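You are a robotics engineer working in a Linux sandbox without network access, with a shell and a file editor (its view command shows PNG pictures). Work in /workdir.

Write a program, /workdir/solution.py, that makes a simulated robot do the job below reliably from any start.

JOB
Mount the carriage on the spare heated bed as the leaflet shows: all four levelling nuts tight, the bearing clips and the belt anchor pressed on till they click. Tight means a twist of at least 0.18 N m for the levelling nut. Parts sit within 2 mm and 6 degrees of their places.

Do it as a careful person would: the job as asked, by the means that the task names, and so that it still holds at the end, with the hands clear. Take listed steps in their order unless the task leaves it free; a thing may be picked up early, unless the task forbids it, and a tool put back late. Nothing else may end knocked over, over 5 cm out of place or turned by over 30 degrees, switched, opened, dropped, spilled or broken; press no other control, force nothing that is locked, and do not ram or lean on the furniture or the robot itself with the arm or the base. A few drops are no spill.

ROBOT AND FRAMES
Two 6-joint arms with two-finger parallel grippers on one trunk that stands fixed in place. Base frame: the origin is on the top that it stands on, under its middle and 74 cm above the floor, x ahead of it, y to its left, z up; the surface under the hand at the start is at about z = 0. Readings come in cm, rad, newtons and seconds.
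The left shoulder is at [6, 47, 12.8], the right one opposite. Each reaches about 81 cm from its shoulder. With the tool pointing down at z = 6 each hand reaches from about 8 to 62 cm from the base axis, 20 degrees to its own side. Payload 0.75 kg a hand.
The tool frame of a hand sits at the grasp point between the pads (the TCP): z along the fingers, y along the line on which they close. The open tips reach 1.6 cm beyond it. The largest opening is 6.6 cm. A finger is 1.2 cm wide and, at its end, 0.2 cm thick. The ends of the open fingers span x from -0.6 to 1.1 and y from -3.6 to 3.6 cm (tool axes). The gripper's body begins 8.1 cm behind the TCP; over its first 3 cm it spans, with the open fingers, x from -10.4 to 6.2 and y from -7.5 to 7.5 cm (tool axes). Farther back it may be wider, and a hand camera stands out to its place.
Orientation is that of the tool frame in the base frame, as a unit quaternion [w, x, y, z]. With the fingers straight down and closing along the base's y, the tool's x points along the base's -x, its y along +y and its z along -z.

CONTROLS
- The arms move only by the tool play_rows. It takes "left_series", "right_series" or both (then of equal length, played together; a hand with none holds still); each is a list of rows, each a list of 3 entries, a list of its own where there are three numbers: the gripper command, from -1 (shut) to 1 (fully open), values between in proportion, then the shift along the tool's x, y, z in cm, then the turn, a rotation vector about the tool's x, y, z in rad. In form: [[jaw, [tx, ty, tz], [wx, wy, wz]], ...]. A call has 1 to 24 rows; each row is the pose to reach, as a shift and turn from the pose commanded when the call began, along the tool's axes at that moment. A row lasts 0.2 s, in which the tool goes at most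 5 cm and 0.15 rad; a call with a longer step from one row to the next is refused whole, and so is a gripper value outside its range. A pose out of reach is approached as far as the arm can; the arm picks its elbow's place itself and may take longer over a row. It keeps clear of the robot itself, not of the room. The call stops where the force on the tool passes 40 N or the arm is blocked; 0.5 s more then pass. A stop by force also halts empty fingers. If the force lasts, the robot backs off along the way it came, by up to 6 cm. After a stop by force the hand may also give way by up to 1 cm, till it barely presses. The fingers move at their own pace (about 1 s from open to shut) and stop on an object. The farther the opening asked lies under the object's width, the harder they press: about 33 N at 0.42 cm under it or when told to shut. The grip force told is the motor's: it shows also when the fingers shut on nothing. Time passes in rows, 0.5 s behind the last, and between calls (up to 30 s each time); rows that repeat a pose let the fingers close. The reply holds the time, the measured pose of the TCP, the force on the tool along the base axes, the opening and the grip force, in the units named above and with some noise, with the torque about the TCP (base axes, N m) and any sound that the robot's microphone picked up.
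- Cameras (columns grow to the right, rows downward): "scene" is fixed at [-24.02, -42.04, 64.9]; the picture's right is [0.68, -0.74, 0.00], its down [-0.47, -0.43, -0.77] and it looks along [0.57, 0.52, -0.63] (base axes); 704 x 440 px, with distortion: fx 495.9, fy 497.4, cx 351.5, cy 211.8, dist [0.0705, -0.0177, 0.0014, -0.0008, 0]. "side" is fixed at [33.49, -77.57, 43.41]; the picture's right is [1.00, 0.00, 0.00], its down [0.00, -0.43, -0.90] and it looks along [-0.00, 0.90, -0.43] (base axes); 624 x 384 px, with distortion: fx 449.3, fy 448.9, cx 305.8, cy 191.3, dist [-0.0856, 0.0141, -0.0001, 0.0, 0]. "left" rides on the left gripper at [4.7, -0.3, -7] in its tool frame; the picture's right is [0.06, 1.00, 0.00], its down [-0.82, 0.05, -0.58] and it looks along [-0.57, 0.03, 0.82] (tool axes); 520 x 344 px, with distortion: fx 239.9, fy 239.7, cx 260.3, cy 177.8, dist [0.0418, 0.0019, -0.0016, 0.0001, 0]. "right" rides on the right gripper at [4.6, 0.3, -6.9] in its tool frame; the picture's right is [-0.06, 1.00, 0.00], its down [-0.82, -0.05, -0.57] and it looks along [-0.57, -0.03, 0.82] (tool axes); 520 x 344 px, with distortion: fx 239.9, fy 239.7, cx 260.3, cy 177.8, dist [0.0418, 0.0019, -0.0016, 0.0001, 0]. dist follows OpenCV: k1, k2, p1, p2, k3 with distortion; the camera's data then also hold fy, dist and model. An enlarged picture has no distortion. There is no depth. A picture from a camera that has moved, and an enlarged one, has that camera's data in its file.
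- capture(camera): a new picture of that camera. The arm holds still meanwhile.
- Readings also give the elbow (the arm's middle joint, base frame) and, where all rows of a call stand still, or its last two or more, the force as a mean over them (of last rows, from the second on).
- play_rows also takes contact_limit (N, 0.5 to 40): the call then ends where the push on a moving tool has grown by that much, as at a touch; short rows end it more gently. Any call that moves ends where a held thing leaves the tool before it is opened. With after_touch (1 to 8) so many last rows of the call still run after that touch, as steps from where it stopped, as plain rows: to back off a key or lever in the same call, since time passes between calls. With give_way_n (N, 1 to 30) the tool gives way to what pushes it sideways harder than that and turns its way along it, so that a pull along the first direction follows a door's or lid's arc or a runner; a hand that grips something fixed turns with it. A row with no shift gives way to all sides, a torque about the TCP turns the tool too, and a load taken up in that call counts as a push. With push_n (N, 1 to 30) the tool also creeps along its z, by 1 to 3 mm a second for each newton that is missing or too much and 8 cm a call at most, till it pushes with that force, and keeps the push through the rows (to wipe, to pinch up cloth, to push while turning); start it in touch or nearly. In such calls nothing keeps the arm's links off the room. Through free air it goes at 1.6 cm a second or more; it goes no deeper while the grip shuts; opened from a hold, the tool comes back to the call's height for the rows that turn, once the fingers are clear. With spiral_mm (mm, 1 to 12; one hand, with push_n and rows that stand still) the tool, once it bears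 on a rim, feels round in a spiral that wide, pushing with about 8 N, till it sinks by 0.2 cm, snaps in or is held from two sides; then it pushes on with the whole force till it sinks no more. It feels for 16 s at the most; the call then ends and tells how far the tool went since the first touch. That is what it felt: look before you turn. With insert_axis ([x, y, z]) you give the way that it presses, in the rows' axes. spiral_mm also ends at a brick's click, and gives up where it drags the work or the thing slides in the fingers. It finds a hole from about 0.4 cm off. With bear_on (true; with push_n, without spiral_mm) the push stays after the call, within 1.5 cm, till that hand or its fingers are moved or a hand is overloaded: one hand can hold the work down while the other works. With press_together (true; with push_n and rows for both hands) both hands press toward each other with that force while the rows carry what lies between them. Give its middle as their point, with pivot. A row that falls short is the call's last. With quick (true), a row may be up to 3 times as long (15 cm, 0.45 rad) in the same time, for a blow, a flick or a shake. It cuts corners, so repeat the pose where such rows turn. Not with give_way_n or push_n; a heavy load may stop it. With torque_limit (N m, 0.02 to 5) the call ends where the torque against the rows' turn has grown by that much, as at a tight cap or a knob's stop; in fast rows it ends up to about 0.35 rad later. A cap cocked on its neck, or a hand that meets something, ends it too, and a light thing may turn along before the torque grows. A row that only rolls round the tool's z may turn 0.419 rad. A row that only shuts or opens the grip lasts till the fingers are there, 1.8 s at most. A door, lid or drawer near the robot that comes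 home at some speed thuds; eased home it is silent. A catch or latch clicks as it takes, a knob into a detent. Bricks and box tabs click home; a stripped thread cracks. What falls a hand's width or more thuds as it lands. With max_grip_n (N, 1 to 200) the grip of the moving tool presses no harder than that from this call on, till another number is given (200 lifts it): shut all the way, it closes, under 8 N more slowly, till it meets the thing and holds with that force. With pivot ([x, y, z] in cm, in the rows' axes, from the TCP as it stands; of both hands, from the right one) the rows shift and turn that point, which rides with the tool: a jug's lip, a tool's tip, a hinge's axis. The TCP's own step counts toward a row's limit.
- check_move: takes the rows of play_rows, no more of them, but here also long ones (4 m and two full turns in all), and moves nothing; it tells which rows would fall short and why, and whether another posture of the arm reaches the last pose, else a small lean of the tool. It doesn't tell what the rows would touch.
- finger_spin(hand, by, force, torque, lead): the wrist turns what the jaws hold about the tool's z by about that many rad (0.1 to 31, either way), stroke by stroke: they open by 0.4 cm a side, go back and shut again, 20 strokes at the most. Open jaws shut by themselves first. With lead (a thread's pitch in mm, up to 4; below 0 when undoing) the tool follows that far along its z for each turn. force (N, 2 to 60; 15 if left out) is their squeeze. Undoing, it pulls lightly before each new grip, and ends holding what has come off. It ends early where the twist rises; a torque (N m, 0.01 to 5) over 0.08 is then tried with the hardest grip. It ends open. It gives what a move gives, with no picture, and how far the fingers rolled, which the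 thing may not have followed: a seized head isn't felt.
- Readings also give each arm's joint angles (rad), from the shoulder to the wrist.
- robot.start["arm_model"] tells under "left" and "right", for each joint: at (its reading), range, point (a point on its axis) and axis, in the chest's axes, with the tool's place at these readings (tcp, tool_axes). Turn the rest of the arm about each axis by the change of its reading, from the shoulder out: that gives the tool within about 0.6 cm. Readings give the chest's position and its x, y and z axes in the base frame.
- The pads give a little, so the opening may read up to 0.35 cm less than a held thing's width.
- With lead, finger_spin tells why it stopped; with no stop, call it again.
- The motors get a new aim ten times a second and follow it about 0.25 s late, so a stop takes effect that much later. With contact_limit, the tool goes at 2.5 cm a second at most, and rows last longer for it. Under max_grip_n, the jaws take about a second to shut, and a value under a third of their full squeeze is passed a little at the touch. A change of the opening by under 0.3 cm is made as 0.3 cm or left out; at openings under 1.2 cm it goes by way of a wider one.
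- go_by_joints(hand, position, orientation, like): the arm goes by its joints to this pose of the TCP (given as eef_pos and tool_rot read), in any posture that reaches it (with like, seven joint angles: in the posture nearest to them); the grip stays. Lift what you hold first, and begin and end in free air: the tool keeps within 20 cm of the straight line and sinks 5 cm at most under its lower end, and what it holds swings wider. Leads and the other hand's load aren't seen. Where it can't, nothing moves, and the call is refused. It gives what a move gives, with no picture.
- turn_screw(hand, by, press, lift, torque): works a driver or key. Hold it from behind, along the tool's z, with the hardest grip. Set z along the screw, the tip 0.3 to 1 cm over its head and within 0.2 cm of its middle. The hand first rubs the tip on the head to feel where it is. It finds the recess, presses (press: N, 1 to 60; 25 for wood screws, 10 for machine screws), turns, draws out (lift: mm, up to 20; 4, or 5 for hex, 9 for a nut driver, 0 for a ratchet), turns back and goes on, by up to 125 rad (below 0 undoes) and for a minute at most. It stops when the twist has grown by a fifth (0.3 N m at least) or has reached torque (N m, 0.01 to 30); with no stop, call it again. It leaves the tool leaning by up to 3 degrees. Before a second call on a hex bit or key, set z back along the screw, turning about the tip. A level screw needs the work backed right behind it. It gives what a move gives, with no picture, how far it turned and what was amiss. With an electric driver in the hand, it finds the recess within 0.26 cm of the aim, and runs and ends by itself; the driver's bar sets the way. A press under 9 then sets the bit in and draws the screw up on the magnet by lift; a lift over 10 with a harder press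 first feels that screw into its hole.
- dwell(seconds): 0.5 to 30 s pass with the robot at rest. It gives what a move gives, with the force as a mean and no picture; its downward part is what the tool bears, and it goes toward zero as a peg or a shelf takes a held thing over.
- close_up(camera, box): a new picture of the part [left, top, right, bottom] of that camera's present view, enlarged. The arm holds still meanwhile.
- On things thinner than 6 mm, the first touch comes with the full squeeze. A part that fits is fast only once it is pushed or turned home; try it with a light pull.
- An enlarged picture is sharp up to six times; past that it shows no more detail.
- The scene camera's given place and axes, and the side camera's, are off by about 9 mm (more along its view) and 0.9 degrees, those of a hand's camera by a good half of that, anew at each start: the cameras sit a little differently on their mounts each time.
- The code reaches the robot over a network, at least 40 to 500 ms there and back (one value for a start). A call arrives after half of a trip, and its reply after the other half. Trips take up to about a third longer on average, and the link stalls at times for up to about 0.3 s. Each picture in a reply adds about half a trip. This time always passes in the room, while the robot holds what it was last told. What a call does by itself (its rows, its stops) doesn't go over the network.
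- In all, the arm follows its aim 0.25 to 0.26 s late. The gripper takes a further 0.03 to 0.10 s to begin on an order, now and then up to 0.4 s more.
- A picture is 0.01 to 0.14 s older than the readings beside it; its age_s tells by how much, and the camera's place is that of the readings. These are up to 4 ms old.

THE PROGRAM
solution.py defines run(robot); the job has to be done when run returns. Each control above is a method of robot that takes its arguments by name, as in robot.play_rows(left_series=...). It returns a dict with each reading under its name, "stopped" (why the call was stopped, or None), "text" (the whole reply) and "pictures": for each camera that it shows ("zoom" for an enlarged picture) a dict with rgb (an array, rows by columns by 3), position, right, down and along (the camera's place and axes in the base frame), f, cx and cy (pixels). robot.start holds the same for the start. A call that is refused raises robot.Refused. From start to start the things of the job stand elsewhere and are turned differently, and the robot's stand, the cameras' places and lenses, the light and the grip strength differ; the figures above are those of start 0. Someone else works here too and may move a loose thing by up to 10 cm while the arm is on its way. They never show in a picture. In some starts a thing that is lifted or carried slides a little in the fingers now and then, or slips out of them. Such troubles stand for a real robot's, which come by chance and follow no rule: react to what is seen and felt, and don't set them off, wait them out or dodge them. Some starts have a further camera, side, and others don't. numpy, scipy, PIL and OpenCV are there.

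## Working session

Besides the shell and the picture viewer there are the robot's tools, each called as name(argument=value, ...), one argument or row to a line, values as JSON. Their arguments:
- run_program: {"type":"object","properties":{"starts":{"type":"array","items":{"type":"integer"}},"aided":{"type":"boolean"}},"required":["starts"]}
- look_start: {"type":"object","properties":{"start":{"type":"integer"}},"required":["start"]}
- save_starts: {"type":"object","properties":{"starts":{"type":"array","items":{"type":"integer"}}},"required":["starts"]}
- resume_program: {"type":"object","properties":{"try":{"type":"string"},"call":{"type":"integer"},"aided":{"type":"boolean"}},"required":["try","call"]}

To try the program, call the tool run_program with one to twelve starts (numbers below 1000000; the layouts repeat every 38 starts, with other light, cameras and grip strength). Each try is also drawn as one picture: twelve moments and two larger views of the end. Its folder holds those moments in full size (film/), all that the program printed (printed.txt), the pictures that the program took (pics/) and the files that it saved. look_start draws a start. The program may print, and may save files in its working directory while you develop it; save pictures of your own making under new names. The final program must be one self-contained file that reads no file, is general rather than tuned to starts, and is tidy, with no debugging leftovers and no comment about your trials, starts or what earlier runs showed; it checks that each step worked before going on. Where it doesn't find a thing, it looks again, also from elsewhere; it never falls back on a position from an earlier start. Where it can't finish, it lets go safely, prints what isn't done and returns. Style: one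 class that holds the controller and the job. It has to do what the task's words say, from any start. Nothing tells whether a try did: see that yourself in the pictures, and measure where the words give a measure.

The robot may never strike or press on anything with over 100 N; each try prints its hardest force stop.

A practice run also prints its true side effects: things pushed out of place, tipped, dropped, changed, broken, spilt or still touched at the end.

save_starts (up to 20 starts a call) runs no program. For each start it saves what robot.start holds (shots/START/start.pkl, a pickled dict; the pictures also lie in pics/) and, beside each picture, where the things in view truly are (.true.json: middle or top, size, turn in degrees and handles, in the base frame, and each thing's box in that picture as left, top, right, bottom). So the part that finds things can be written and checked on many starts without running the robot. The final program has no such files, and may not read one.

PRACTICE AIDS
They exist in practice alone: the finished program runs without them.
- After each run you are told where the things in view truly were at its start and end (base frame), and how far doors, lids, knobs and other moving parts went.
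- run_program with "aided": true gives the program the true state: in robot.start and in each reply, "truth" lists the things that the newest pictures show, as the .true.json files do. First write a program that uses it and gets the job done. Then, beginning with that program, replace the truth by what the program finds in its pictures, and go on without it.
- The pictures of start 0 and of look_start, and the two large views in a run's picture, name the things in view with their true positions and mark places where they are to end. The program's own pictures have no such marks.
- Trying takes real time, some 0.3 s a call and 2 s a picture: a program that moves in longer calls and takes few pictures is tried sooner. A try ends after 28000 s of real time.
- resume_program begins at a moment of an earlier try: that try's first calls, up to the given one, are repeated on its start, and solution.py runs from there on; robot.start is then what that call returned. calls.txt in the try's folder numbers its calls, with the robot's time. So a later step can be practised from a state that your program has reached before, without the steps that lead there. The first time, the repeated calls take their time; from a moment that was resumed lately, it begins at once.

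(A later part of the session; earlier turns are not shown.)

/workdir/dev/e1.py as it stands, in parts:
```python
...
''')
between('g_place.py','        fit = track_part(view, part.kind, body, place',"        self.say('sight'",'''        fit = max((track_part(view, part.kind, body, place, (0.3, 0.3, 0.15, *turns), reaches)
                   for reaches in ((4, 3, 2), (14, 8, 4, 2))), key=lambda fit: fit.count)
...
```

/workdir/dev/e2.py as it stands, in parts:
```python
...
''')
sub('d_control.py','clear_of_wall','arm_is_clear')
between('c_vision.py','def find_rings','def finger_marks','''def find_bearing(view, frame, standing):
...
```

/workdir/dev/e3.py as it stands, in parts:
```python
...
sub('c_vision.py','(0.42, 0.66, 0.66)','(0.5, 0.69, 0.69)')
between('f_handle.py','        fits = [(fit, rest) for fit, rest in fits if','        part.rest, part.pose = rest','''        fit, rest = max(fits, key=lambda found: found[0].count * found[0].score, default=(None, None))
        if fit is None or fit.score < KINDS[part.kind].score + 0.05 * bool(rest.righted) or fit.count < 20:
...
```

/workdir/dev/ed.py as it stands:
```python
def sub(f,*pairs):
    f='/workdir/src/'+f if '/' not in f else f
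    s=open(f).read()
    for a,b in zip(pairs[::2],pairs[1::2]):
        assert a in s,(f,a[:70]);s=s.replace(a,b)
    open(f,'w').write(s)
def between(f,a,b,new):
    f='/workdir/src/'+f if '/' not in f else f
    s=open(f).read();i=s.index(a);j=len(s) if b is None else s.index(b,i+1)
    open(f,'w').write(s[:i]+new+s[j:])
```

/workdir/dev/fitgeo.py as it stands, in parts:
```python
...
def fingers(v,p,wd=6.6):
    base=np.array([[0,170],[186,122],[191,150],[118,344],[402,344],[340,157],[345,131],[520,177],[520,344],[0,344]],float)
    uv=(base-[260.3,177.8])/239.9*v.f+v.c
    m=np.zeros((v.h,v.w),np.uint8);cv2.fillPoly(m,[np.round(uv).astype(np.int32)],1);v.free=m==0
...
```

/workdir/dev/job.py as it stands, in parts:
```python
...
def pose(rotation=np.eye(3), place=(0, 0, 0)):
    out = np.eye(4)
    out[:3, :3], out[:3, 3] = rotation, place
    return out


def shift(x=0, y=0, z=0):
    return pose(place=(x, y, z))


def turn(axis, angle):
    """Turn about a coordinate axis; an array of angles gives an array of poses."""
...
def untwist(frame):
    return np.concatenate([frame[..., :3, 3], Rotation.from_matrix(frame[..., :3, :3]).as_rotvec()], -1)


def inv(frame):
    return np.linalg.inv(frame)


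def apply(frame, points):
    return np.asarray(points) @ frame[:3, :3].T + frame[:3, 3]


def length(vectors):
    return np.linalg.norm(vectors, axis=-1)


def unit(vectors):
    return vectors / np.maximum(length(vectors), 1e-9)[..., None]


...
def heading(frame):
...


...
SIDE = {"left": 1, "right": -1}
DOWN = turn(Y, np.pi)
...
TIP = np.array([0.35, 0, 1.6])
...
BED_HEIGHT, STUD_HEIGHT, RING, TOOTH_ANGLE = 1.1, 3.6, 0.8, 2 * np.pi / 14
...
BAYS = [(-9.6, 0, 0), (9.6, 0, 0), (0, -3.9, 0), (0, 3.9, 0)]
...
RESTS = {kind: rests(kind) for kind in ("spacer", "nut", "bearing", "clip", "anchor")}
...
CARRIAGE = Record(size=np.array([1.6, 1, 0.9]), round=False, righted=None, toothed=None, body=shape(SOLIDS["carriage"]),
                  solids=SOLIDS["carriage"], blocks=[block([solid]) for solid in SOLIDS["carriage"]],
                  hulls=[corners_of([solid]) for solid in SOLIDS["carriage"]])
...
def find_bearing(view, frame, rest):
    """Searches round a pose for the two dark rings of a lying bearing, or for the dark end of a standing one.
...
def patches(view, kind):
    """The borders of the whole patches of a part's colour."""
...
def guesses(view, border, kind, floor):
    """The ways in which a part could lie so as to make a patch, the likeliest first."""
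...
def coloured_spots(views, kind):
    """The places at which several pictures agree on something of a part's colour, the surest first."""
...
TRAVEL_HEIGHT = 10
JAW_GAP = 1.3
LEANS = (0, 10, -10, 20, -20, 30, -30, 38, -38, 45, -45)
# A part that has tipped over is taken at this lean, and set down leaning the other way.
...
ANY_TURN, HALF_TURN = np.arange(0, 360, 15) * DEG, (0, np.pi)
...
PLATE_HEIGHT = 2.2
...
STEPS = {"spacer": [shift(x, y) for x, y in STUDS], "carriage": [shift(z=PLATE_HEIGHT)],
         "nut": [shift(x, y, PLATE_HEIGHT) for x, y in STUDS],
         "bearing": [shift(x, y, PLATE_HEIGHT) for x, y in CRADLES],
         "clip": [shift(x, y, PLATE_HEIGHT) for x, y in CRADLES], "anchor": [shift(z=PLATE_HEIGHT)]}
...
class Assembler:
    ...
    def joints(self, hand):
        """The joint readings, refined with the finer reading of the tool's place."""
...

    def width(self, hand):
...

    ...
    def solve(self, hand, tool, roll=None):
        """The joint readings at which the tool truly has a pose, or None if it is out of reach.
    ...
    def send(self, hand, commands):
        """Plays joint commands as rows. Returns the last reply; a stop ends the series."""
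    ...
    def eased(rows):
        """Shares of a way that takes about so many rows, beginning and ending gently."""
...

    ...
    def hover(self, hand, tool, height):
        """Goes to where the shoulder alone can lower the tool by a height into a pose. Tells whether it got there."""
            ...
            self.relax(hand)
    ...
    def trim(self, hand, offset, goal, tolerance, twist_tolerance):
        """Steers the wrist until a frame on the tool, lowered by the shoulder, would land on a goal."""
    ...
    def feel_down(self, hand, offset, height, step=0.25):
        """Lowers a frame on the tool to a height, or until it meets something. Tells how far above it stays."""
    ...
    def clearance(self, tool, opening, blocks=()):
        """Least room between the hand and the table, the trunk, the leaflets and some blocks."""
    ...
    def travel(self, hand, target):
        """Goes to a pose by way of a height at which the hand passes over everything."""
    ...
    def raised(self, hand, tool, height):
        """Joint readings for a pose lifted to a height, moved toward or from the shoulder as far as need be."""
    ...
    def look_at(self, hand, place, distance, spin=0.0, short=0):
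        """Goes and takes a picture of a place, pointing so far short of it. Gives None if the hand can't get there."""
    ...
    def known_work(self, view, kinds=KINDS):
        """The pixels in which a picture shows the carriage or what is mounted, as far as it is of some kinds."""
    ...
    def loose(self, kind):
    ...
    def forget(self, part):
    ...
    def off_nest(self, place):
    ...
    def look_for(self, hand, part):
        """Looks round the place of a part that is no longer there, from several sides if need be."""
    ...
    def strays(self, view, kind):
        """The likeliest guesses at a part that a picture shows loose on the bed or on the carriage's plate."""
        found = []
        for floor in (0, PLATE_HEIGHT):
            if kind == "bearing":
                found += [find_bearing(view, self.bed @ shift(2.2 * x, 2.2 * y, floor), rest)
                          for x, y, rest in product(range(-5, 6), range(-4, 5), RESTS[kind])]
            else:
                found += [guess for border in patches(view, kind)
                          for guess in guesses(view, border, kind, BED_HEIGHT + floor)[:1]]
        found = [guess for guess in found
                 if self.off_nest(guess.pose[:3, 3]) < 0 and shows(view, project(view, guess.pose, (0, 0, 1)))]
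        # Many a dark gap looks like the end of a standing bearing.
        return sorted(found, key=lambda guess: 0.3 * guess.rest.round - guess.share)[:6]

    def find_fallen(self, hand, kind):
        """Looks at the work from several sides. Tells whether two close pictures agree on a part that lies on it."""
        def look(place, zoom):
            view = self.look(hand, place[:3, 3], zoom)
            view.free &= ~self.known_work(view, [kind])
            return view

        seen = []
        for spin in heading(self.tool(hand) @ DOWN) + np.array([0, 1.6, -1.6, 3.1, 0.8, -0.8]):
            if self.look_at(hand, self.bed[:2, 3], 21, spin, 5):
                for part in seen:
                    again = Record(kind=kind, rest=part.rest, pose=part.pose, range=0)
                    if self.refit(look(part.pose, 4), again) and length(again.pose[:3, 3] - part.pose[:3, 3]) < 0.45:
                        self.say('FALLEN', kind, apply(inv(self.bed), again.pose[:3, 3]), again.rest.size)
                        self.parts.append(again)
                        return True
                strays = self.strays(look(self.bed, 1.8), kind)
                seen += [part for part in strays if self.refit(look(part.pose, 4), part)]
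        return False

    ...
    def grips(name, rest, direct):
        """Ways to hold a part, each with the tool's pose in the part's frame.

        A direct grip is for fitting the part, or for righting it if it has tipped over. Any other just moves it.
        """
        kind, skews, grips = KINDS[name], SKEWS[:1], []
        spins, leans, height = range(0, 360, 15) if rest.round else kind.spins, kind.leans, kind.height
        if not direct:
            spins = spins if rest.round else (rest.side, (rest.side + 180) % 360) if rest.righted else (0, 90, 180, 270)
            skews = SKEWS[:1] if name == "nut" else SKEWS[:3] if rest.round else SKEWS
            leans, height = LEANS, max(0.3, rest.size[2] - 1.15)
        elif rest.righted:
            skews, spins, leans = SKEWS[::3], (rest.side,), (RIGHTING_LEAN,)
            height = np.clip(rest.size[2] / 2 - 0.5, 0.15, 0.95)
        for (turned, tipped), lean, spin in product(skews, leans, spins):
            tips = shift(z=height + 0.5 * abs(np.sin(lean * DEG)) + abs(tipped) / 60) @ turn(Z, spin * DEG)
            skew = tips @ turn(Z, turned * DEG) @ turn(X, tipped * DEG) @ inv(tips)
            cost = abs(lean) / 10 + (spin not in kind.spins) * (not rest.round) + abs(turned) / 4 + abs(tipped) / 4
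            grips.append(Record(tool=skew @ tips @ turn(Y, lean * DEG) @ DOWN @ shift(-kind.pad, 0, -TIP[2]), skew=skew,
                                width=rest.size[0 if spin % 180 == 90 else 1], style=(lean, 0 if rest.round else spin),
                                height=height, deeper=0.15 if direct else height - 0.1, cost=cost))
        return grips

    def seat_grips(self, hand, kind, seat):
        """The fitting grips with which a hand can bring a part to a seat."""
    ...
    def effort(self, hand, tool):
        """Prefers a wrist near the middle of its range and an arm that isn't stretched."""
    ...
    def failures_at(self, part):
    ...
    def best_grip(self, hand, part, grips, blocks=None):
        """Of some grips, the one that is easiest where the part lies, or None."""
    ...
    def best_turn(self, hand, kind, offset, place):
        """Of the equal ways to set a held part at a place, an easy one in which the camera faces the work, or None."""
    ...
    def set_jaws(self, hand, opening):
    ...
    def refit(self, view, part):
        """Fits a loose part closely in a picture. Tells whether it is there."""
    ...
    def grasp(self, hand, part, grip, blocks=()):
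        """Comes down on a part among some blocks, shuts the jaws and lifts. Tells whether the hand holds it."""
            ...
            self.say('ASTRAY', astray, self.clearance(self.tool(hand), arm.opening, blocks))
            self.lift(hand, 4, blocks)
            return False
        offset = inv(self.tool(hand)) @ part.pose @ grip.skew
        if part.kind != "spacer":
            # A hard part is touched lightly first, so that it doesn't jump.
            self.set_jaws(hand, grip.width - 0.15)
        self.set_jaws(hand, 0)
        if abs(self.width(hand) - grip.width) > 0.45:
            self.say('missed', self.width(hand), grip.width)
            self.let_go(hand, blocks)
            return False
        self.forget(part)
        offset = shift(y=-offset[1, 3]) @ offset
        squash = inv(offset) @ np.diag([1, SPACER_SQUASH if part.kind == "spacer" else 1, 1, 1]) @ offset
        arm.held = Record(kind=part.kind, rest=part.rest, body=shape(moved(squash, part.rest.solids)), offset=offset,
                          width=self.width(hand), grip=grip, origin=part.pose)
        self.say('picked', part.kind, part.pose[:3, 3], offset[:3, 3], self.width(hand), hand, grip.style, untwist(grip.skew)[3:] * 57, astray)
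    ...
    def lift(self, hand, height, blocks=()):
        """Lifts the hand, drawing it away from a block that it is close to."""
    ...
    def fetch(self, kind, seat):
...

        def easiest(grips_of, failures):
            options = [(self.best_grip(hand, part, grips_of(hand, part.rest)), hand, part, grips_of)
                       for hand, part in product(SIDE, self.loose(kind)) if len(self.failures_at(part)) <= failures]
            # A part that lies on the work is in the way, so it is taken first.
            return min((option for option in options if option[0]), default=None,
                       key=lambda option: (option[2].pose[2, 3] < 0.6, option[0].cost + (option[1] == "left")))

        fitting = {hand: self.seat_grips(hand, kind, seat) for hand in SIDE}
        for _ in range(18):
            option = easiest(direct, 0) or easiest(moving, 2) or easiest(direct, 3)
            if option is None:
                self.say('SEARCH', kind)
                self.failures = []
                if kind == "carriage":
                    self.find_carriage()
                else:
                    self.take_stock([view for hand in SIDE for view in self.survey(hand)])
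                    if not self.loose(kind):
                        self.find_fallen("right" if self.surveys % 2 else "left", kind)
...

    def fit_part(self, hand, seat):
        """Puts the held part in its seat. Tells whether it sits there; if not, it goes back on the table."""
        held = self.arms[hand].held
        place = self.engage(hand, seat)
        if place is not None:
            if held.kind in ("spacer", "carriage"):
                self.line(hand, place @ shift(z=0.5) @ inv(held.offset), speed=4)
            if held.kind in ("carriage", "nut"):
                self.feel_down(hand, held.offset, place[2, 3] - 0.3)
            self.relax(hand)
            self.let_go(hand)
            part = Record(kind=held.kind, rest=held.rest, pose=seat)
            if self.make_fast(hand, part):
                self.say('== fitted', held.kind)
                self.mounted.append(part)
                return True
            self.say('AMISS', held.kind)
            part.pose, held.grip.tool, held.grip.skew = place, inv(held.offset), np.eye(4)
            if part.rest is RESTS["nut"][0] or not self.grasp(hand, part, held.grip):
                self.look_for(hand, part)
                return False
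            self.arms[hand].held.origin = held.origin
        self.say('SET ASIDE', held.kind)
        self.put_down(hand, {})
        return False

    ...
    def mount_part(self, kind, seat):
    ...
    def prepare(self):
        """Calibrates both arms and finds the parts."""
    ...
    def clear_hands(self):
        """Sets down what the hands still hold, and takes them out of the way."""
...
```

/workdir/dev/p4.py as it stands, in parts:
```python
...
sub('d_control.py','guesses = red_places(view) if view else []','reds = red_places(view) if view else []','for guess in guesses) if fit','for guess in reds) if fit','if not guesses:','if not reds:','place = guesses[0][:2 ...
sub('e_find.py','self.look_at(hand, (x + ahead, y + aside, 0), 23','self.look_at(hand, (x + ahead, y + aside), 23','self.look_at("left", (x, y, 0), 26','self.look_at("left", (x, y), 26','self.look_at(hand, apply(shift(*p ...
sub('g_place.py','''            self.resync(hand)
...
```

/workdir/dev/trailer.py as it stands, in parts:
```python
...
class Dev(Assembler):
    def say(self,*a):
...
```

```bash
cd /workdir/dev; python - <<'E'
from ed import *
sub('e_find.py','''        """The likeliest guesses at a part that a picture shows loose on the bed or on the carriage's plate."""
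        found = []
        for floor in (0, PLATE_HEIGHT):
            if kind == "bearing":
                found += [find_bearing(view, self.bed @ shift(2.2 * x, 2.2 * y, floor), rest)
                          for x, y, rest in product(range(-5, 6), range(-4, 5), RESTS[kind])]
            else:
                found += [guess for border in patches(view, kind)
                          for guess in guesses(view, border, kind, BED_HEIGHT + floor)[:1]]
''','''        """The likeliest guesses at a part that a picture shows loose on the bed, the plate or a cradle."""
        floors = (0, PLATE_HEIGHT, PLATE_HEIGHT + 0.85)
        if kind == "bearing":
            found = [find_bearing(view, self.bed @ shift(2.2 * x, 2.2 * y, floor), rest)
                     for x, y, floor, rest in product(range(-5, 6), range(-4, 5), floors[:2], RESTS[kind])]
        else:
            found = [guess for border, floor in product(patches(view, kind), floors)
                     for guess in guesses(view, border, kind, BED_HEIGHT + floor)[:1]]
''')
between('e_find.py','    def find_fallen(',None,'''    def find_fallen(self, hand, kind, drags=3):
        """Looks at the work from several sides. Tells whether two close pictures agree on a part that lies on it.

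        One that shows only by its colour lies askew or half hidden, so it is dragged clear and looked for again.
        """
        def look(place, zoom):
            view = self.look(hand, place[:3, 3], zoom)
            view.free &= ~self.known_work(view, [kind])
            return view

        seen, views = [], []
        for spin in heading(self.tool(hand) @ DOWN) + np.array([0, 1.6, -1.6, 3.1, 0.8, -0.8]):
            if self.look_at(hand, self.bed[:2, 3], 21, spin, 5):
                for part in seen:
                    again = Record(kind=kind, rest=part.rest, pose=part.pose, range=0)
                    if self.refit(look(part.pose, 4), again) and length(again.pose[:3, 3] - part.pose[:3, 3]) < 0.45:
                        self.say('FALLEN', kind, apply(inv(self.bed), again.pose[:3, 3]), again.rest.size)
                        self.parts.append(again)
                        return True
                views.append(look(self.bed, 1.8))
                seen += [part for part in self.strays(views[-1], kind) if self.refit(look(part.pose, 4), part)]
        for spot in coloured_spots(views, kind) if drags and kind != "bearing" else ():
            if self.off_nest(spot) < 0.5 and spot[2] > BED_HEIGHT + 0.2:
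                self.drag(spot)
                return self.find_fallen(hand, kind, drags - 1)
        return False

    def drag(self, middle):
        """Drags a part that can't be gripped on the work toward the nearest bay, under the tips of the fingers."""
        def cost(hand, tool):
            room = min(self.clearance(shift(*share * way) @ tool, DRAG_OPENING, blocks) for share in (0, 0.5, 1))
            return self.effort(hand, tool) + self.effort(hand, shift(*way) @ tool) - 4 * min(room, 0.5)

        way, blocks = min(apply(self.bed, BAYS) - middle, key=length) * (1, 1, 0), self.blocks()
        way = unit(way) * np.clip(length(way) + 0.5, 1.2, 4.5)
        tools = shift(*middle + (0, 0, 0.6)) @ turn(Z, ANY_TURN) @ DOWN @ shift(*-TIP)
        hand, tool = min(product(SIDE, tools), key=lambda option: cost(*option))
        arm = self.arms[hand]
        arm.opening = DRAG_OPENING
        self.travel(hand, shift(z=4) @ tool)
        if self.hover(hand, tool, 2):
            self.trim(hand, shift(*TIP), tool @ shift(*TIP), 0.15, 0.1)
            touched = self.feel_down(hand, shift(*TIP), middle[2] - 0.4) > 0.05
            goal = self.solve(hand, shift(*way) @ self.tool(hand))
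            self.say('DRAG', hand, apply(inv(self.bed), middle), way, touched, apply(inv(self.bed) @ self.tool(hand), TIP))
            if touched and goal is not None:
                self.send(hand, list(arm.command + np.outer(self.eased(10), goal - self.joints(hand))))
                self.say('DRAGGED', apply(inv(self.bed) @ self.tool(hand), TIP), self.state[hand + '_wrist_force'])
        self.lift(hand, 4)
''')
sub('d_control.py','JAW_GAP = 1.3\n','JAW_GAP, DRAG_OPENING = 1.3, 0.5\n')
sub('f_handle.py','''        spins, leans, height = range(0, 360, 15) if rest.round else kind.spins, kind.leans, kind.height
''','''        spins, leans, heights = range(0, 360, 15) if rest.round else kind.spins, kind.leans, [kind.height]
''','''            leans, height = LEANS, max(0.3, rest.size[2] - 1.15)
''','''            leans, heights = LEANS, [max(0.3, rest.size[2] - 1.15), rest.size[2] - 0.55]
''','''            height = np.clip(rest.size[2] / 2 - 0.5, 0.15, 0.95)
        for (turned, tipped), lean, spin in product(skews, leans, spins):
''','''            heights = [np.clip(rest.size[2] / 2 - 0.5, 0.15, 0.95)]
        for height, (turned, tipped), lean, spin in product(heights, skews, leans, spins):
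''','''            cost = abs(lean) / 10 + (spin not in kind.spins) * (not rest.round) + abs(turned) / 4 + abs(tipped) / 4
''','''            cost = (abs(lean) / 10 + (spin not in kind.spins) * (not rest.round) + abs(turned) / 4 + abs(tipped) / 4
                    + 4 * (height > heights[0]))
''','''        if abs(self.width(hand) - grip.width) > 0.45:
''','''        if not -0.45 < self.width(hand) - grip.width < 0.04 + length(untwist(grip.skew)[3:]):
''')
between('f_handle.py','        def easiest(grips_of, failures):','            if option is None:','''        def easiest(parts):
            for grips_of, failures in ((direct, 0), (moving, 2), (direct, 3)):
                options = [(self.best_grip(hand, part, grips_of(hand, part.rest)), hand, part, grips_of)
                           for hand, part in product(SIDE, parts) if len(self.failures_at(part)) <= failures]
                options = [option for option in options if option[0]]
                if options:
                    return min(options, key=lambda option: option[0].cost + (option[1] == "left"))
            return None

        fitting, drags = {hand: self.seat_grips(hand, kind, seat) for hand in SIDE}, 4
        for _ in range(20):
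            # A part that lies on the work is in the way, so it is taken first.
            fallen = [part for part in self.loose(kind) if part.pose[2, 3] > 0.6 and part.rest is not CARRIAGE]
            option = easiest(fallen)
            if fallen and drags and option is None:
                self.failures, drags = [], drags - 1
                self.forget(fallen[0])
                self.drag(fallen[0].pose[:3, 3] + (0, 0, fallen[0].rest.size[2] / 2))
                self.look_for("right" if drags % 2 else "left", fallen[0])
                continue
            option = option or easiest(self.loose(kind))
''')
sub('g_place.py','''            part.pose, held.grip.tool, held.grip.skew = place, inv(held.offset), np.eye(4)
            if part.rest is RESTS["nut"][0] or not self.grasp(hand, part, held.grip):
''','''            part.pose = place
            if part.rest is RESTS["nut"][0] or not self.take_back(hand, part, held.grip):
''','''    def fit_part(self, hand, seat):''','''    def take_back(self, hand, part, grip):
        """Takes a part off its seat again. Tells whether the hand holds it."""
        if part.kind == "bearing":
            # Higher up, the fingers can't catch on the walls of the cradle.
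            grip.tool = shift(z=0.3) @ grip.tool
        for _ in range(3):
            self.set_jaws(hand, grip.width + JAW_GAP)
            if self.grasp(hand, part, grip):
                return True
        return False

    def fit_part(self, hand, seat):''')
E
cat > exp/e13.py <<'E'
def experiment(j):
    j.prepare()
    rng=np.random.default_rng(int(1000*j.bed[0,3]))
    todo=[(k,s) for k,seats in STEPS.items() for s in seats]
    drops={int(rng.integers(5,9)),int(rng.integers(5,9)),int(rng.integers(9,13)),int(rng.integers(13,17)),17}
    shaky=int(rng.integers(9,13))
    engage,misfit=j.engage,j.misfit
    def dropping(hand,seat):
        j.engage=engage;held=j.arms[hand].held
        place=j.best_turn(hand,held.kind,held.offset,j.bed@seat)
        if place is None: return None
        t=place@inv(held.offset);t[2,3]=rng.uniform(8.8,10)
        goal=j.tool(hand,j.raised(hand,t,0))
        back=unit((j.tool(hand)[:3,3]-goal[:3,3])*(1,1,0))*rng.uniform(0,5)
        if held.kind=='nut': back=unit((j.bed[:3,3]-goal[:3,3])*(1,1,0)+(*rng.normal(0,6,2),0))*rng.uniform(1,9)
        j.travel(hand,shift(*back)@goal)
        j.say('DROP',held.kind,apply(inv(j.bed)@j.tool(hand)@held.offset,(0,0,0)))
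        j.arms[hand].held=None;j.set_jaws(hand,j.width(hand)+1);j.arms[hand].held=held
        raise InterruptedError('dropped')
    def unhappy(hand,part):
        j.misfit=misfit;misfit(hand,part);return np.ones(6)
    for n,(kind,seat) in enumerate(todo):
        if n in drops: j.engage=dropping
        elif n==shaky: j.misfit=unhappy
        try: j.mount_part(kind,seat)
        except RuntimeError as e:
            j.say('GAVE UP',kind,e);print('gave up',kind)
            if kind=='carriage': break
    j.clear_hands()
E
cd ..; ./mk.sh e13; awk 'length>120' dev/job.py | grep -v "self.say"; sed -n '/def fetch/,/def see_held/p' src/f_handle.py
```

```text
2046 dev/job.py
    def fetch(self, kind, seat):
        """Gets a part into a hand that can bring it to a seat, by way of the table if need be. Gives that hand."""
        def direct(hand, rest):
            return self.grips(kind, rest, True) if rest.righted else fitting[hand]

        def moving(_, rest):
            return [] if rest is CARRIAGE else self.grips(kind, rest, False)

        def easiest(parts):
            for grips_of, failures in ((direct, 0), (moving, 2), (direct, 3)):
                options = [(self.best_grip(hand, part, grips_of(hand, part.rest)), hand, part, grips_of)
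                           for hand, part in product(SIDE, parts) if len(self.failures_at(part)) <= failures]
                options = [option for option in options if option[0]]
                if options:
                    return min(options, key=lambda option: option[0].cost + (option[1] == "left"))
            return None

        fitting, drags = {hand: self.seat_grips(hand, kind, seat) for hand in SIDE}, 4
        for _ in range(20):
            # A part that lies on the work is in the way, so it is taken first.
            fallen = [part for part in self.loose(kind) if part.pose[2, 3] > 0.6 and part.rest is not CARRIAGE]
            option = easiest(fallen)
            if fallen and drags and option is None:
                self.failures, drags = [], drags - 1
                self.forget(fallen[0])
                self.drag(fallen[0].pose[:3, 3] + (0, 0, fallen[0].rest.size[2] / 2))
                self.look_for("right" if drags % 2 else "left", fallen[0])
                continue
            option = option or easiest(self.loose(kind))
            if option is None:
                self.say('SEARCH', kind)
                self.failures = []
                if kind == "carriage":
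                    self.find_carriage()
                else:
                    self.take_stock([view for hand in SIDE for view in self.survey(hand)])
                    if not self.loose(kind):
                        self.find_fallen("right" if self.surveys % 2 else "left", kind)
                continue
            grip, hand, part, grips_of = option
            attempt = Record(place=part.pose[:2, 3], hand=hand, style=grip.style)
            if not self.pick(hand, part, grips_of(hand, part.rest)):
                self.failures.append(attempt)
                continue
            self.failures, held = [], self.arms[hand].held
            if grips_of is direct:
                if not held.rest.righted:
                    return hand
                held.offset, held.rest = held.offset @ held.rest.frame @ inv(held.rest.righted.frame), held.rest.righted
            self.put_down(hand, {taker: direct(taker, held.rest) for taker in SIDE})
        raise RuntimeError(f"no {kind} could be picked up")

    # ---- guiding a part home

    def see_held(self, hand, view):
```

run_program(
  starts=[268,269,270,271,272,273,274,275,276,277],
  aided=true,
)

```text
start 268: the program ran to its end; ended at 3934 s after 2258 calls; force stops 0; side effects: none; picture: runs/057_start268/film.png
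truly, at the start (base frame, cm): bed carriage middle [29.7, 44.5, 1.9], turned 158.0 degrees; silicone spacer middle [30.6, -3.2, 0.9], turned -92.0 degrees; linear bearing middle [25.7, -22.5, 0.7], turned 39.0 degrees; silicone spacer middle [47.1, -8.0, 0.9], turned -166.0 degrees; linear bearing middle [11.9, -27.6, 0.7], turned 15.0 degrees; silicone spacer middle [24.8, -7.8, 0.9], turned -118.0 degrees; linear bearing middle [2.5, -22.3, 0.7], turned -100.0 degrees; silicone spacer middle [25.9, -26.9, 0.9], turned 26.0 degrees; linear bearing middle [42.7, 10.5, 0.7], turned 150.0 degrees; levelling nut middle [40.0, -8.4, 0.5], turned 132.0 degrees; levelling nut middle [31.4, -26.7, 0.5], turned -116.0 degrees; levelling nut middle [47.0, 4.9, 0.5], turned -158.0 degrees; levelling nut middle [41.9, -15.9, 0.5], turned 168.0 degrees; bearing clip middle [36.9, -21.0, 1.0], turned -161.0 degrees; bearing clip middle [9.1, 5.8, 1.0], turned 102.0 degrees; bearing clip middle [15.3, -3.9, 1.0], turned 111.0 degrees
truly, at the end (base frame, cm): bed carriage middle [29.7, 13.1, 3.5], turned 90.0 degrees; silicone spacer middle [37.3, 3.0, 2.0], turned -83.0 degrees; linear bearing middle [26.3, 7.9, 4.0], turned -90.0 degrees; silicone spacer middle [37.4, 22.9, 2.0], turned 146.0 degrees; linear bearing middle [33.2, 18.3, 4.0], turned 89.0 degrees; silicone spacer middle [22.3, 23.1, 2.0], turned -122.0 degrees; linear bearing middle [26.4, 18.4, 4.0], turned -90.0 degrees; silicone spacer middle [22.3, 3.1, 2.0], turned 36.0 degrees; linear bearing middle [33.1, 7.9, 4.0], turned -90.0 degrees; levelling nut middle [37.2, 3.0, 3.8], turned -32.0 degrees; levelling nut middle [37.4, 23.0, 3.8], turned -161.0 degrees; levelling nut middle [22.4, 23.1, 3.8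], turned 141.0 degrees; levelling nut middle [22.2, 3.1, 3.8], turned -66.0 degrees; bearing clip middle [26.3, 7.9, 4.3], turned 90.0 degrees; bearing clip middle [33.2, 18.3, 4.3], turned 89.0 degrees; bearing clip middle [33.1, 7.9, 4.3], turned 90.0 degrees
press None stops None

start 269: the program ran to its end; ended at 8556 s after 5732 calls; force stops 1, the hardest at 40 N; side effects: none; picture: runs/057_start269/film.png
truly, at the start (base frame, cm): bed carriage middle [35.3, 41.1, 1.9], turned 136.0 degrees; silicone spacer middle [50.8, -14.3, 0.9], turned -128.0 degrees; linear bearing middle [18.7, 12.9, 0.7], turned 5.0 degrees; silicone spacer middle [49.9, -35.7, 0.9], turned -125.0 degrees; linear bearing middle [28.6, -13.6, 0.7], turned 18.0 degrees; silicone spacer middle [26.5, -20.2, 0.9], turned 85.0 degrees; linear bearing middle [4.8, -18.8, 0.7], turned 168.0 degrees; silicone spacer middle [24.0, -8.0, 0.9], turned -145.0 degrees; linear bearing middle [14.5, -7.2, 0.7], turned 6.0 degrees; levelling nut middle [49.9, 4.8, 0.5], turned 66.0 degrees; levelling nut middle [48.2, 21.2, 0.5], turned -77.0 degrees; levelling nut middle [43.0, -12.8, 0.5], turned -66.0 degrees; levelling nut middle [49.6, -7.4, 0.5], turned 84.0 degrees; bearing clip middle [39.5, -24.6, 1.0], turned -5.0 degrees; bearing clip middle [19.9, -16.8, 1.0], turned -103.0 degrees; bearing clip middle [61.5, -14.3, 1.0], turned -30.0 degrees
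truly, at the end (base frame, cm): 
gave up nut
gave up bearing
gave up clip
gave up anchor
press None stops 1, the hardest at 40 N

start 270: the program ran to its end; ended at 4140 s after 2459 calls; force stops 0; side effects: none; picture: runs/057_start270/film.png
truly, at the start (base frame, cm): bed carriage middle [29.1, 41.6, 1.5], turned 165.0 degrees; silicone spacer middle [13.8, 7.4, 0.9], turned -135.0 degrees; linear bearing middle [27.4, -14.4, 0.7], turned 135.0 degrees; silicone spacer middle [18.9, 6.2, 0.9], turned 130.0 degrees; linear bearing middle [47.2, -7.4, 0.7], turned -159.0 degrees; silicone spacer middle [17.5, -25.8, 0.9], turned -17.0 degrees; linear bearing middle [21.6, -16.9, 0.7], turned -44.0 degrees; silicone spacer middle [46.1, -25.2, 0.9], turned 97.0 degrees; linear bearing middle [52.5, 0.8, 0.7], turned -25.0 degrees; levelling nut middle [44.8, -15.6, 0.5], turned -22.0 degrees; levelling nut middle [17.7, 17.1, 0.5], turned -131.0 degrees; levelling nut middle [6.9, -12.5, 0.5], turned 23.0 degrees; levelling nut middle [51.9, -26.2, 0.5], turned 155.0 degrees; bearing clip middle [64.9, -19.3, 1.0], turned 165.0 degrees; bearing clip middle [48.5, 15.6, 1.0], turned -146.0 degrees; bearing clip middle [25.5, -8.5, 1.0], turned 125.0 degrees
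truly, at the end (base frame, cm): bed carriage middle [34.7, 8.1, 3.5], turned 90.0 degrees; silicone spacer middle [27.2, 18.0, 2.0], turned -130.0 degrees; linear bearing middle [38.0, 2.9, 4.0], turned -90.0 degrees; silicone spacer middle [42.3, 18.0, 2.0], turned 83.0 degrees; linear bearing middle [31.2, 2.9, 4.0], turned -90.0 degrees; silicone spacer middle [27.3, -2.0, 2.0], turned -8.0 degrees; linear bearing middle [31.2, 13.3, 4.0], turned -90.0 degrees; silicone spacer middle [42.3, -1.9, 2.0], turned 158.0 degrees; linear bearing middle [38.1, 13.3, 4.0], turned -90.0 degrees; levelling nut middle [42.3, 18.0, 3.8], turned -35.0 degrees; levelling nut middle [27.3, 18.0, 3.8], turned -127.0 degrees; levelling nut middle [42.3, -2.0, 3.8], turned -34.0 degrees; levelling nut middle [27.3, -2.0, 3.8], turned 157.0 degrees; bearing clip middle [38.1, 13.3, 4.3], turned -90.0 degrees; bearing clip middle [38.1, 2.9, 4.3], turned 90.0 degrees; bearing clip middle [31.3, 13.3, 4.3], turned 90.0 degrees
gave up anchor
press None stops None

start 271: the program ran to its end; ended at 3719 s after 2023 calls; force stops 0; side effects: none; picture: runs/057_start271/film.png
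truly, at the start (base frame, cm): bed carriage middle [28.6, 55.1, 1.8], turned 32.0 degrees; silicone spacer middle [25.3, -11.2, 0.9], turned 2.0 degrees; linear bearing middle [20.6, -7.7, 0.7], turned 94.0 degrees; silicone spacer middle [21.3, -2.5, 0.9], turned 163.0 degrees; linear bearing middle [40.8, 2.6, 0.7], turned -171.0 degrees; silicone spacer middle [24.9, -5.2, 0.9], turned -104.0 degrees; linear bearing middle [48.8, -19.2, 0.7], turned 32.0 degrees; silicone spacer middle [38.8, -21.7, 0.9], turned 6.0 degrees; linear bearing middle [8.7, -15.8, 0.7], turned -17.0 degrees; levelling nut middle [61.2, -10.2, 0.5], turned -121.0 degrees; levelling nut middle [41.4, -2.9, 0.5], turned 146.0 degrees; levelling nut middle [11.9, -22.6, 0.5], turned 143.0 degrees; levelling nut middle [44.5, 19.0, 0.5], turned -170.0 degrees; bearing clip middle [17.2, -11.6, 1.0], turned -11.0 degrees; bearing clip middle [35.6, 1.7, 1.0], turned 2.0 degrees; bearing clip middle [11.7, 13.2, 1.0], turned -64.0 degrees
truly, at the end (base frame, cm): bed carriage middle [29.8, 18.1, 3.5], turned -90.0 degrees; silicone spacer middle [22.2, 8.0, 2.0], turned -8.0 degrees; linear bearing middle [33.2, 12.9, 4.0], turned -90.0 degrees; silicone spacer middle [37.3, 8.1, 2.0], turned -8.0 degrees; linear bearing middle [26.4, 23.4, 4.0], turned 90.0 degrees; silicone spacer middle [22.3, 28.0, 2.0], turned -66.0 degrees; linear bearing middle [26.4, 13.0, 4.0], turned -90.0 degrees; linear bearing middle [33.1, 23.4, 4.0], turned -90.0 degrees; levelling nut middle [22.2, 8.1, 3.8], turned -60.0 degrees; levelling nut middle [22.2, 28.1, 3.8], turned -64.0 degrees; levelling nut middle [37.2, 8.1, 3.8], turned 96.0 degrees; levelling nut middle [37.2, 28.1, 3.8], turned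 83.0 degrees; bearing clip middle [26.4, 12.9, 4.3], turned 90.0 degrees; bearing clip middle [33.2, 12.9, 4.3], turned -90.0 degrees; bearing clip middle [26.4, 23.3, 4.3], turned 90.0 degrees; bearing clip middle [33.2, 23.3, 4.3], turned -90.0 degrees
gave up anchor
press None stops None

start 272: the program ran to its end; ended at 4142 s after 2301 calls; force stops 1, the hardest at 40 N; side effects: none; picture: runs/057_start272/film.png
truly, at the start (base frame, cm): bed carriage middle [34.2, 38.0, 1.9], turned 124.0 degrees; silicone spacer middle [22.7, 17.6, 0.9], turned 52.0 degrees; linear bearing middle [53.9, -23.8, 0.7], turned 61.0 degrees; silicone spacer middle [23.5, -10.2, 0.9], turned -13.0 degrees; linear bearing middle [49.1, 18.7, 0.7], turned 70.0 degrees; silicone spacer middle [22.9, -14.7, 0.9], turned 70.0 degrees; linear bearing middle [17.8, -6.5, 0.7], turned 21.0 degrees; silicone spacer middle [4.3, -12.5, 0.9], turned 179.0 degrees; linear bearing middle [50.2, -36.9, 0.7], turned -78.0 degrees; levelling nut middle [12.6, 7.4, 0.5], turned 178.0 degrees; levelling nut middle [43.7, -13.0, 0.5], turned 51.0 degrees; levelling nut middle [50.6, 9.4, 0.5], turned -50.0 degrees; levelling nut middle [50.9, -10.3, 0.5], turned 87.0 degrees; bearing clip middle [42.0, -19.5, 1.0], turned -135.0 degrees; bearing clip middle [48.5, 2.0, 1.0], turned 114.0 degrees; bearing clip middle [48.0, -30.9, 1.0], turned 107.0 degrees
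truly, at the end (base frame, cm): bed carriage middle [34.7, 8.1, 3.5], turned 90.0 degrees; silicone spacer middle [27.2, 18.0, 2.0], turned 8.0 degrees; linear bearing middle [31.3, 2.9, 4.0], turned 90.0 degrees; linear bearing middle [38.1, 2.9, 4.0], turned -91.0 degrees; linear bearing middle [31.3, 13.3, 4.0], turned 90.0 degrees; silicone spacer middle [42.3, 18.1, 2.0], turned 148.0 degrees; linear bearing middle [38.2, 13.3, 4.0], turned -90.0 degrees; levelling nut middle [27.3, 18.1, 3.8], turned 150.0 degrees; levelling nut middle [42.3, -1.9, 3.8], turned 51.0 degrees; levelling nut middle [27.3, -1.9, 3.8], turned 4.0 degrees; levelling nut middle [42.3, 18.1, 3.8], turned -78.0 degrees; bearing clip middle [38.1, 2.9, 4.3], turned -90.0 degrees; bearing clip middle [38.2, 13.3, 4.3], turned 90.0 degrees; bearing clip middle [31.3, 2.9, 4.3], turned 90.0 degrees; bearing clip middle [31.4, 13.3, 4.3], turned 90.0 degrees; belt anchor middle [34.7, 8.1, 4.4], turned 90.0 degrees
press None stops 1, the hardest at 40 N

start 273: the program ran to its end; ended at 4529 s after 3005 calls; force stops 0; side effects: none; picture: runs/057_start273/film.png
truly, at the start (base frame, cm): bed carriage middle [33.5, 38.0, 1.9], turned -137.0 degrees; silicone spacer middle [30.3, -30.4, 0.9], turned -132.0 degrees; linear bearing middle [20.5, 13.8, 0.7], turned -170.0 degrees; silicone spacer middle [13.3, -31.2, 0.9], turned -85.0 degrees; linear bearing middle [54.1, -33.6, 0.7], turned 63.0 degrees; silicone spacer middle [12.6, 7.0, 0.9], turned 74.0 degrees; linear bearing middle [16.0, -0.1, 0.7], turned 83.0 degrees; silicone spacer middle [46.6, -14.1, 0.9], turned 169.0 degrees; linear bearing middle [27.8, -12.4, 0.7], turned -33.0 degrees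; levelling nut middle [48.3, 16.0, 0.5], turned 164.0 degrees; levelling nut middle [57.8, -21.0, 0.5], turned -74.0 degrees; levelling nut middle [50.1, -0.6, 0.5], turned 71.0 degrees; levelling nut middle [43.3, -21.0, 0.5], turned -6.0 degrees; bearing clip middle [42.4, -10.9, 1.0], turned -101.0 degrees; bearing clip middle [21.7, -23.5, 1.0], turned 40.0 degrees; bearing clip middle [51.2, -18.4, 1.0], turned -29.0 degrees
truly, at the end (base frame, cm): bed carriage middle [34.8, 8.0, 3.5], turned -90.0 degrees; silicone spacer middle [42.2, 18.1, 2.0], turned -142.0 degrees; linear bearing middle [31.3, 13.3, 4.0], turned 90.0 degrees; silicone spacer middle [27.2, -1.9, 2.0], turned -96.0 degrees; linear bearing middle [31.3, 2.9, 4.0], turned 90.0 degrees; silicone spacer middle [27.2, 18.0, 2.0], turned 116.0 degrees; linear bearing middle [38.1, 2.9, 4.0], turned 91.0 degrees; silicone spacer middle [42.3, -1.9, 2.0], turned -157.0 degrees; linear bearing middle [38.1, 13.3, 4.0], turned -90.0 degrees; levelling nut middle [27.2, 18.1, 3.8], turned -177.0 degrees; levelling nut middle [27.2, -1.9, 3.8], turned -61.0 degrees; levelling nut middle [42.2, 18.1, 3.8], turned -179.0 degrees; levelling nut middle [42.2, -1.9, 3.8], turned 16.0 degrees; bearing clip middle [38.2, 13.2, 4.3], turned -90.0 degrees; bearing clip middle [31.3, 2.9, 4.3], turned -90.0 degrees; bearing clip middle [31.4, 13.3, 4.3], turned 90.0 degrees
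press None stops None

start 274: the program ran to its end; ended at 6172 s after 3707 calls; force stops 1, the hardest at 40 N; side effects: none; picture: runs/057_start274/film.png
truly, at the start (base frame, cm): bed carriage middle [30.4, 51.7, 1.8], turned -124.0 degrees; silicone spacer middle [16.1, 27.7, 0.9], turned -167.0 degrees; linear bearing middle [44.0, 13.4, 0.7], turned 62.0 degrees; silicone spacer middle [42.3, 5.4, 0.9], turned 63.0 degrees; linear bearing middle [43.0, -6.9, 0.7], turned -33.0 degrees; silicone spacer middle [15.5, -7.4, 0.9], turned -36.0 degrees; linear bearing middle [19.4, -6.7, 0.7], turned 88.0 degrees; silicone spacer middle [22.8, 2.5, 0.9], turned -28.0 degrees; linear bearing middle [13.3, 20.9, 0.7], turned 42.0 degrees; levelling nut middle [25.2, -11.6, 0.5], turned -177.0 degrees; levelling nut middle [6.6, -16.9, 0.5], turned -177.0 degrees; levelling nut middle [50.0, -3.5, 0.5], turned 104.0 degrees; levelling nut middle [36.8, -14.5, 0.5], turned -174.0 degrees; bearing clip middle [8.6, 21.3, 1.0], turned 53.0 degrees; bearing clip middle [12.3, -17.3, 1.0], turned -55.0 degrees; bearing clip middle [17.7, -18.1, 1.0], turned 3.0 degrees
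truly, at the end (base frame, cm): bed carriage middle [29.8, 18.1, 3.5], turned 90.0 degrees; silicone spacer middle [37.3, 28.1, 2.0], turned 157.0 degrees; linear bearing middle [26.4, 13.0, 4.0], turned -91.0 degrees; silicone spacer middle [37.2, 8.1, 2.0], turned -124.0 degrees; linear bearing middle [34.0, 14.1, 1.9], turned -78.0 degrees; silicone spacer middle [22.3, 8.0, 2.0], turned 7.0 degrees; linear bearing middle [33.2, 12.9, 4.0], turned -92.0 degrees; silicone spacer middle [22.3, 28.0, 2.0], turned -21.0 degrees; linear bearing middle [26.4, 23.3, 4.0], turned 90.0 degrees; levelling nut middle [25.2, -11.6, 0.5], turned -177.0 degrees; levelling nut middle [18.1, -0.2, 0.5], turned 61.0 degrees; levelling nut middle [22.3, 8.1, 3.8], turned 163.0 degrees; levelling nut middle [37.3, 8.1, 3.8], turned -172.0 degrees; bearing clip middle [33.2, 12.9, 4.3], turned 90.0 degrees; bearing clip middle [26.4, 12.9, 4.3], turned 90.0 degrees; bearing clip middle [26.4, 23.3, 4.3], turned 90.0 degrees
gave up nut
gave up nut
gave up bearing
press None stops 1, the hardest at 40 N

start 275: the program ran to its end; ended at 5800 s after 3644 calls; force stops 1, the hardest at 42 N; side effects: none; picture: runs/057_start275/film.png
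truly, at the start (base frame, cm): bed carriage middle [40.5, 41.9, 1.8], turned -19.0 degrees; silicone spacer middle [42.2, -28.4, 0.9], turned 163.0 degrees; linear bearing middle [28.0, -24.7, 0.7], turned 48.0 degrees; silicone spacer middle [21.6, -0.5, 0.9], turned 162.0 degrees; linear bearing middle [19.0, -5.4, 0.7], turned -144.0 degrees; silicone spacer middle [27.8, -29.5, 0.9], turned 103.0 degrees; linear bearing middle [24.6, -18.7, 0.7], turned 29.0 degrees; silicone spacer middle [39.2, -7.6, 0.9], turned 21.0 degrees; linear bearing middle [31.7, -32.7, 0.7], turned 108.0 degrees; levelling nut middle [41.8, -13.2, 0.5], turned 13.0 degrees; levelling nut middle [28.3, -12.3, 0.5], turned 63.0 degrees; levelling nut middle [15.2, 0.5, 0.5], turned 40.0 degrees; levelling nut middle [52.8, -14.0, 0.5], turned -43.0 degrees; bearing clip middle [48.0, 3.6, 1.0], turned 47.0 degrees; bearing clip middle [54.4, 10.0, 1.0], turned 160.0 degrees; bearing clip middle [13.2, -15.8, 1.0], turned 36.0 degrees
truly, at the end (base frame, cm): bed carriage middle [34.8, 8.0, 3.5], turned -90.0 degrees; silicone spacer middle [42.4, -2.1, 2.0], turned -139.0 degrees; linear bearing middle [31.3, 13.3, 4.0], turned 90.0 degrees; silicone spacer middle [27.3, 18.0, 2.0], turned -159.0 degrees; linear bearing middle [38.1, 2.9, 4.0], turned 90.0 degrees; silicone spacer middle [42.3, 17.9, 2.0], turned 82.0 degrees; linear bearing middle [31.3, 2.8, 4.0], turned 90.0 degrees; silicone spacer middle [27.3, -2.0, 2.0], turned 38.0 degrees; linear bearing middle [38.1, 13.3, 4.0], turned 90.0 degrees; levelling nut middle [42.3, -2.0, 3.8], turned 17.0 degrees; levelling nut middle [27.3, -2.0, 3.8], turned 3.0 degrees; levelling nut middle [27.3, 18.0, 3.8], turned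 39.0 degrees; levelling nut middle [42.3, 18.0, 3.8], turned -56.0 degrees; bearing clip middle [31.4, 13.2, 4.3], turned 90.0 degrees; bearing clip middle [31.4, 2.8, 4.3], turned 90.0 degrees; bearing clip middle [19.5, -0.7, 0.8], turned -121.0 degrees
gave up clip
gave up anchor
press None stops 2, the hardest at 42 N

start 276: the program ran to its end; ended at 4318 s after 2649 calls; force stops 0; side effects: none; picture: runs/057_start276/film.png
truly, at the start (base frame, cm): bed carriage middle [31.1, 37.5, 1.7], turned 34.0 degrees; silicone spacer middle [48.1, 16.1, 0.9], turned -92.0 degrees; linear bearing middle [37.3, 21.6, 0.7], turned 94.0 degrees; silicone spacer middle [43.5, -25.8, 0.9], turned 126.0 degrees; linear bearing middle [9.6, -22.1, 0.7], turned -96.0 degrees; silicone spacer middle [44.3, -21.3, 0.9], turned -95.0 degrees; linear bearing middle [48.5, -19.7, 0.7], turned 166.0 degrees; silicone spacer middle [18.6, 5.4, 0.9], turned 105.0 degrees; linear bearing middle [44.0, -6.8, 0.7], turned -132.0 degrees; levelling nut middle [23.8, -20.6, 0.5], turned 41.0 degrees; levelling nut middle [31.0, -30.3, 0.5], turned -51.0 degrees; levelling nut middle [32.0, -8.6, 0.5], turned -50.0 degrees; levelling nut middle [52.3, 1.4, 0.5], turned 78.0 degrees; bearing clip middle [48.9, -8.9, 1.0], turned -84.0 degrees; bearing clip middle [64.2, -25.3, 1.0], turned 69.0 degrees; bearing clip middle [21.7, -8.4, 1.0], turned -112.0 degrees
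truly, at the end (base frame, cm): bed carriage middle [34.7, 8.1, 3.5], turned -90.0 degrees; silicone spacer middle [27.2, 18.1, 2.0], turned -94.0 degrees; linear bearing middle [38.1, 13.4, 4.0], turned -90.0 degrees; silicone spacer middle [42.3, 18.1, 2.0], turned 133.0 degrees; linear bearing middle [38.0, 3.0, 4.0], turned 90.0 degrees; silicone spacer middle [27.2, -1.9, 2.0], turned -52.0 degrees; linear bearing middle [31.2, 13.3, 4.0], turned -90.0 degrees; silicone spacer middle [42.2, -1.9, 2.0], turned 113.0 degrees; linear bearing middle [31.3, 2.9, 4.0], turned -90.0 degrees; levelling nut middle [42.2, 18.1, 3.8], turned 93.0 degrees; levelling nut middle [27.2, -1.9, 3.8], turned -86.0 degrees; levelling nut middle [42.2, -1.9, 3.8], turned -78.0 degrees; levelling nut middle [27.2, 18.1, 3.8], turned 50.0 degrees; bearing clip middle [31.3, 2.9, 4.3], turned -90.0 degrees; bearing clip middle [38.1, 13.3, 4.3], turned -90.0 degrees; bearing clip middle [38.1, 2.9, 4.3], turned 89.0 degrees
press None stops None

start 277: the program ran to its end; ended at 3244 s after 2006 calls; force stops 0; side effects: none; picture: runs/057_start277/film.png
truly, at the start (base frame, cm): bed carriage middle [27.1, 41.3, 1.9], turned -15.0 degrees; silicone spacer middle [10.6, -15.0, 0.9], turned 44.0 degrees; linear bearing middle [47.7, -5.1, 0.7], turned -42.0 degrees; silicone spacer middle [17.0, 11.7, 0.9], turned -125.0 degrees; linear bearing middle [45.2, 16.8, 0.7], turned -16.0 degrees; silicone spacer middle [20.8, -8.4, 0.9], turned 23.0 degrees; linear bearing middle [11.9, 11.1, 0.7], turned 4.0 degrees; silicone spacer middle [15.9, -25.3, 0.9], turned -140.0 degrees; linear bearing middle [50.3, -18.7, 0.7], turned -97.0 degrees;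 levelling nut middle [45.9, 6.6, 0.5], turned -98.0 degrees; levelling nut middle [38.5, -12.4, 0.5], turned 77.0 degrees; levelling nut middle [15.3, 2.1, 0.5], turned 21.0 degrees; levelling nut middle [41.5, -2.7, 0.5], turned -2.0 degrees; bearing clip middle [53.1, -25.0, 1.0], turned -92.0 degrees; bearing clip middle [41.9, -18.6, 1.0], turned -19.0 degrees; bearing clip middle [24.1, -27.1, 1.0], turned 121.0 degrees
truly, at the end (base frame, cm): bed carriage middle [29.7, 13.1, 3.5], turned -90.0 degrees; silicone spacer middle [37.3, 23.1, 2.0], turned -53.0 degrees; linear bearing middle [33.1, 18.4, 4.0], turned -90.0 degrees; silicone spacer middle [22.3, 23.1, 2.0], turned -122.0 degrees; linear bearing middle [26.3, 18.4, 4.0], turned 90.0 degrees; silicone spacer middle [22.3, 3.0, 2.0], turned 34.0 degrees; linear bearing middle [33.1, 8.0, 4.0], turned 90.0 degrees; silicone spacer middle [37.2, 3.1, 2.0], turned -126.0 degrees; linear bearing middle [26.3, 7.9, 4.0], turned -90.0 degrees; levelling nut middle [22.2, 23.1, 3.8], turned 124.0 degrees; levelling nut middle [22.2, 3.1, 3.8], turned 42.0 degrees; levelling nut middle [37.2, 3.1, 3.8], turned 30.0 degrees; levelling nut middle [37.2, 23.1, 3.8], turned -95.0 degrees; bearing clip middle [26.3, 7.9, 4.3], turned 90.0 degrees; bearing clip middle [33.1, 18.3, 4.3], turned -90.0 degrees; bearing clip middle [33.1, 7.9, 4.3], turned 90.0 degrees
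press None stops None
```

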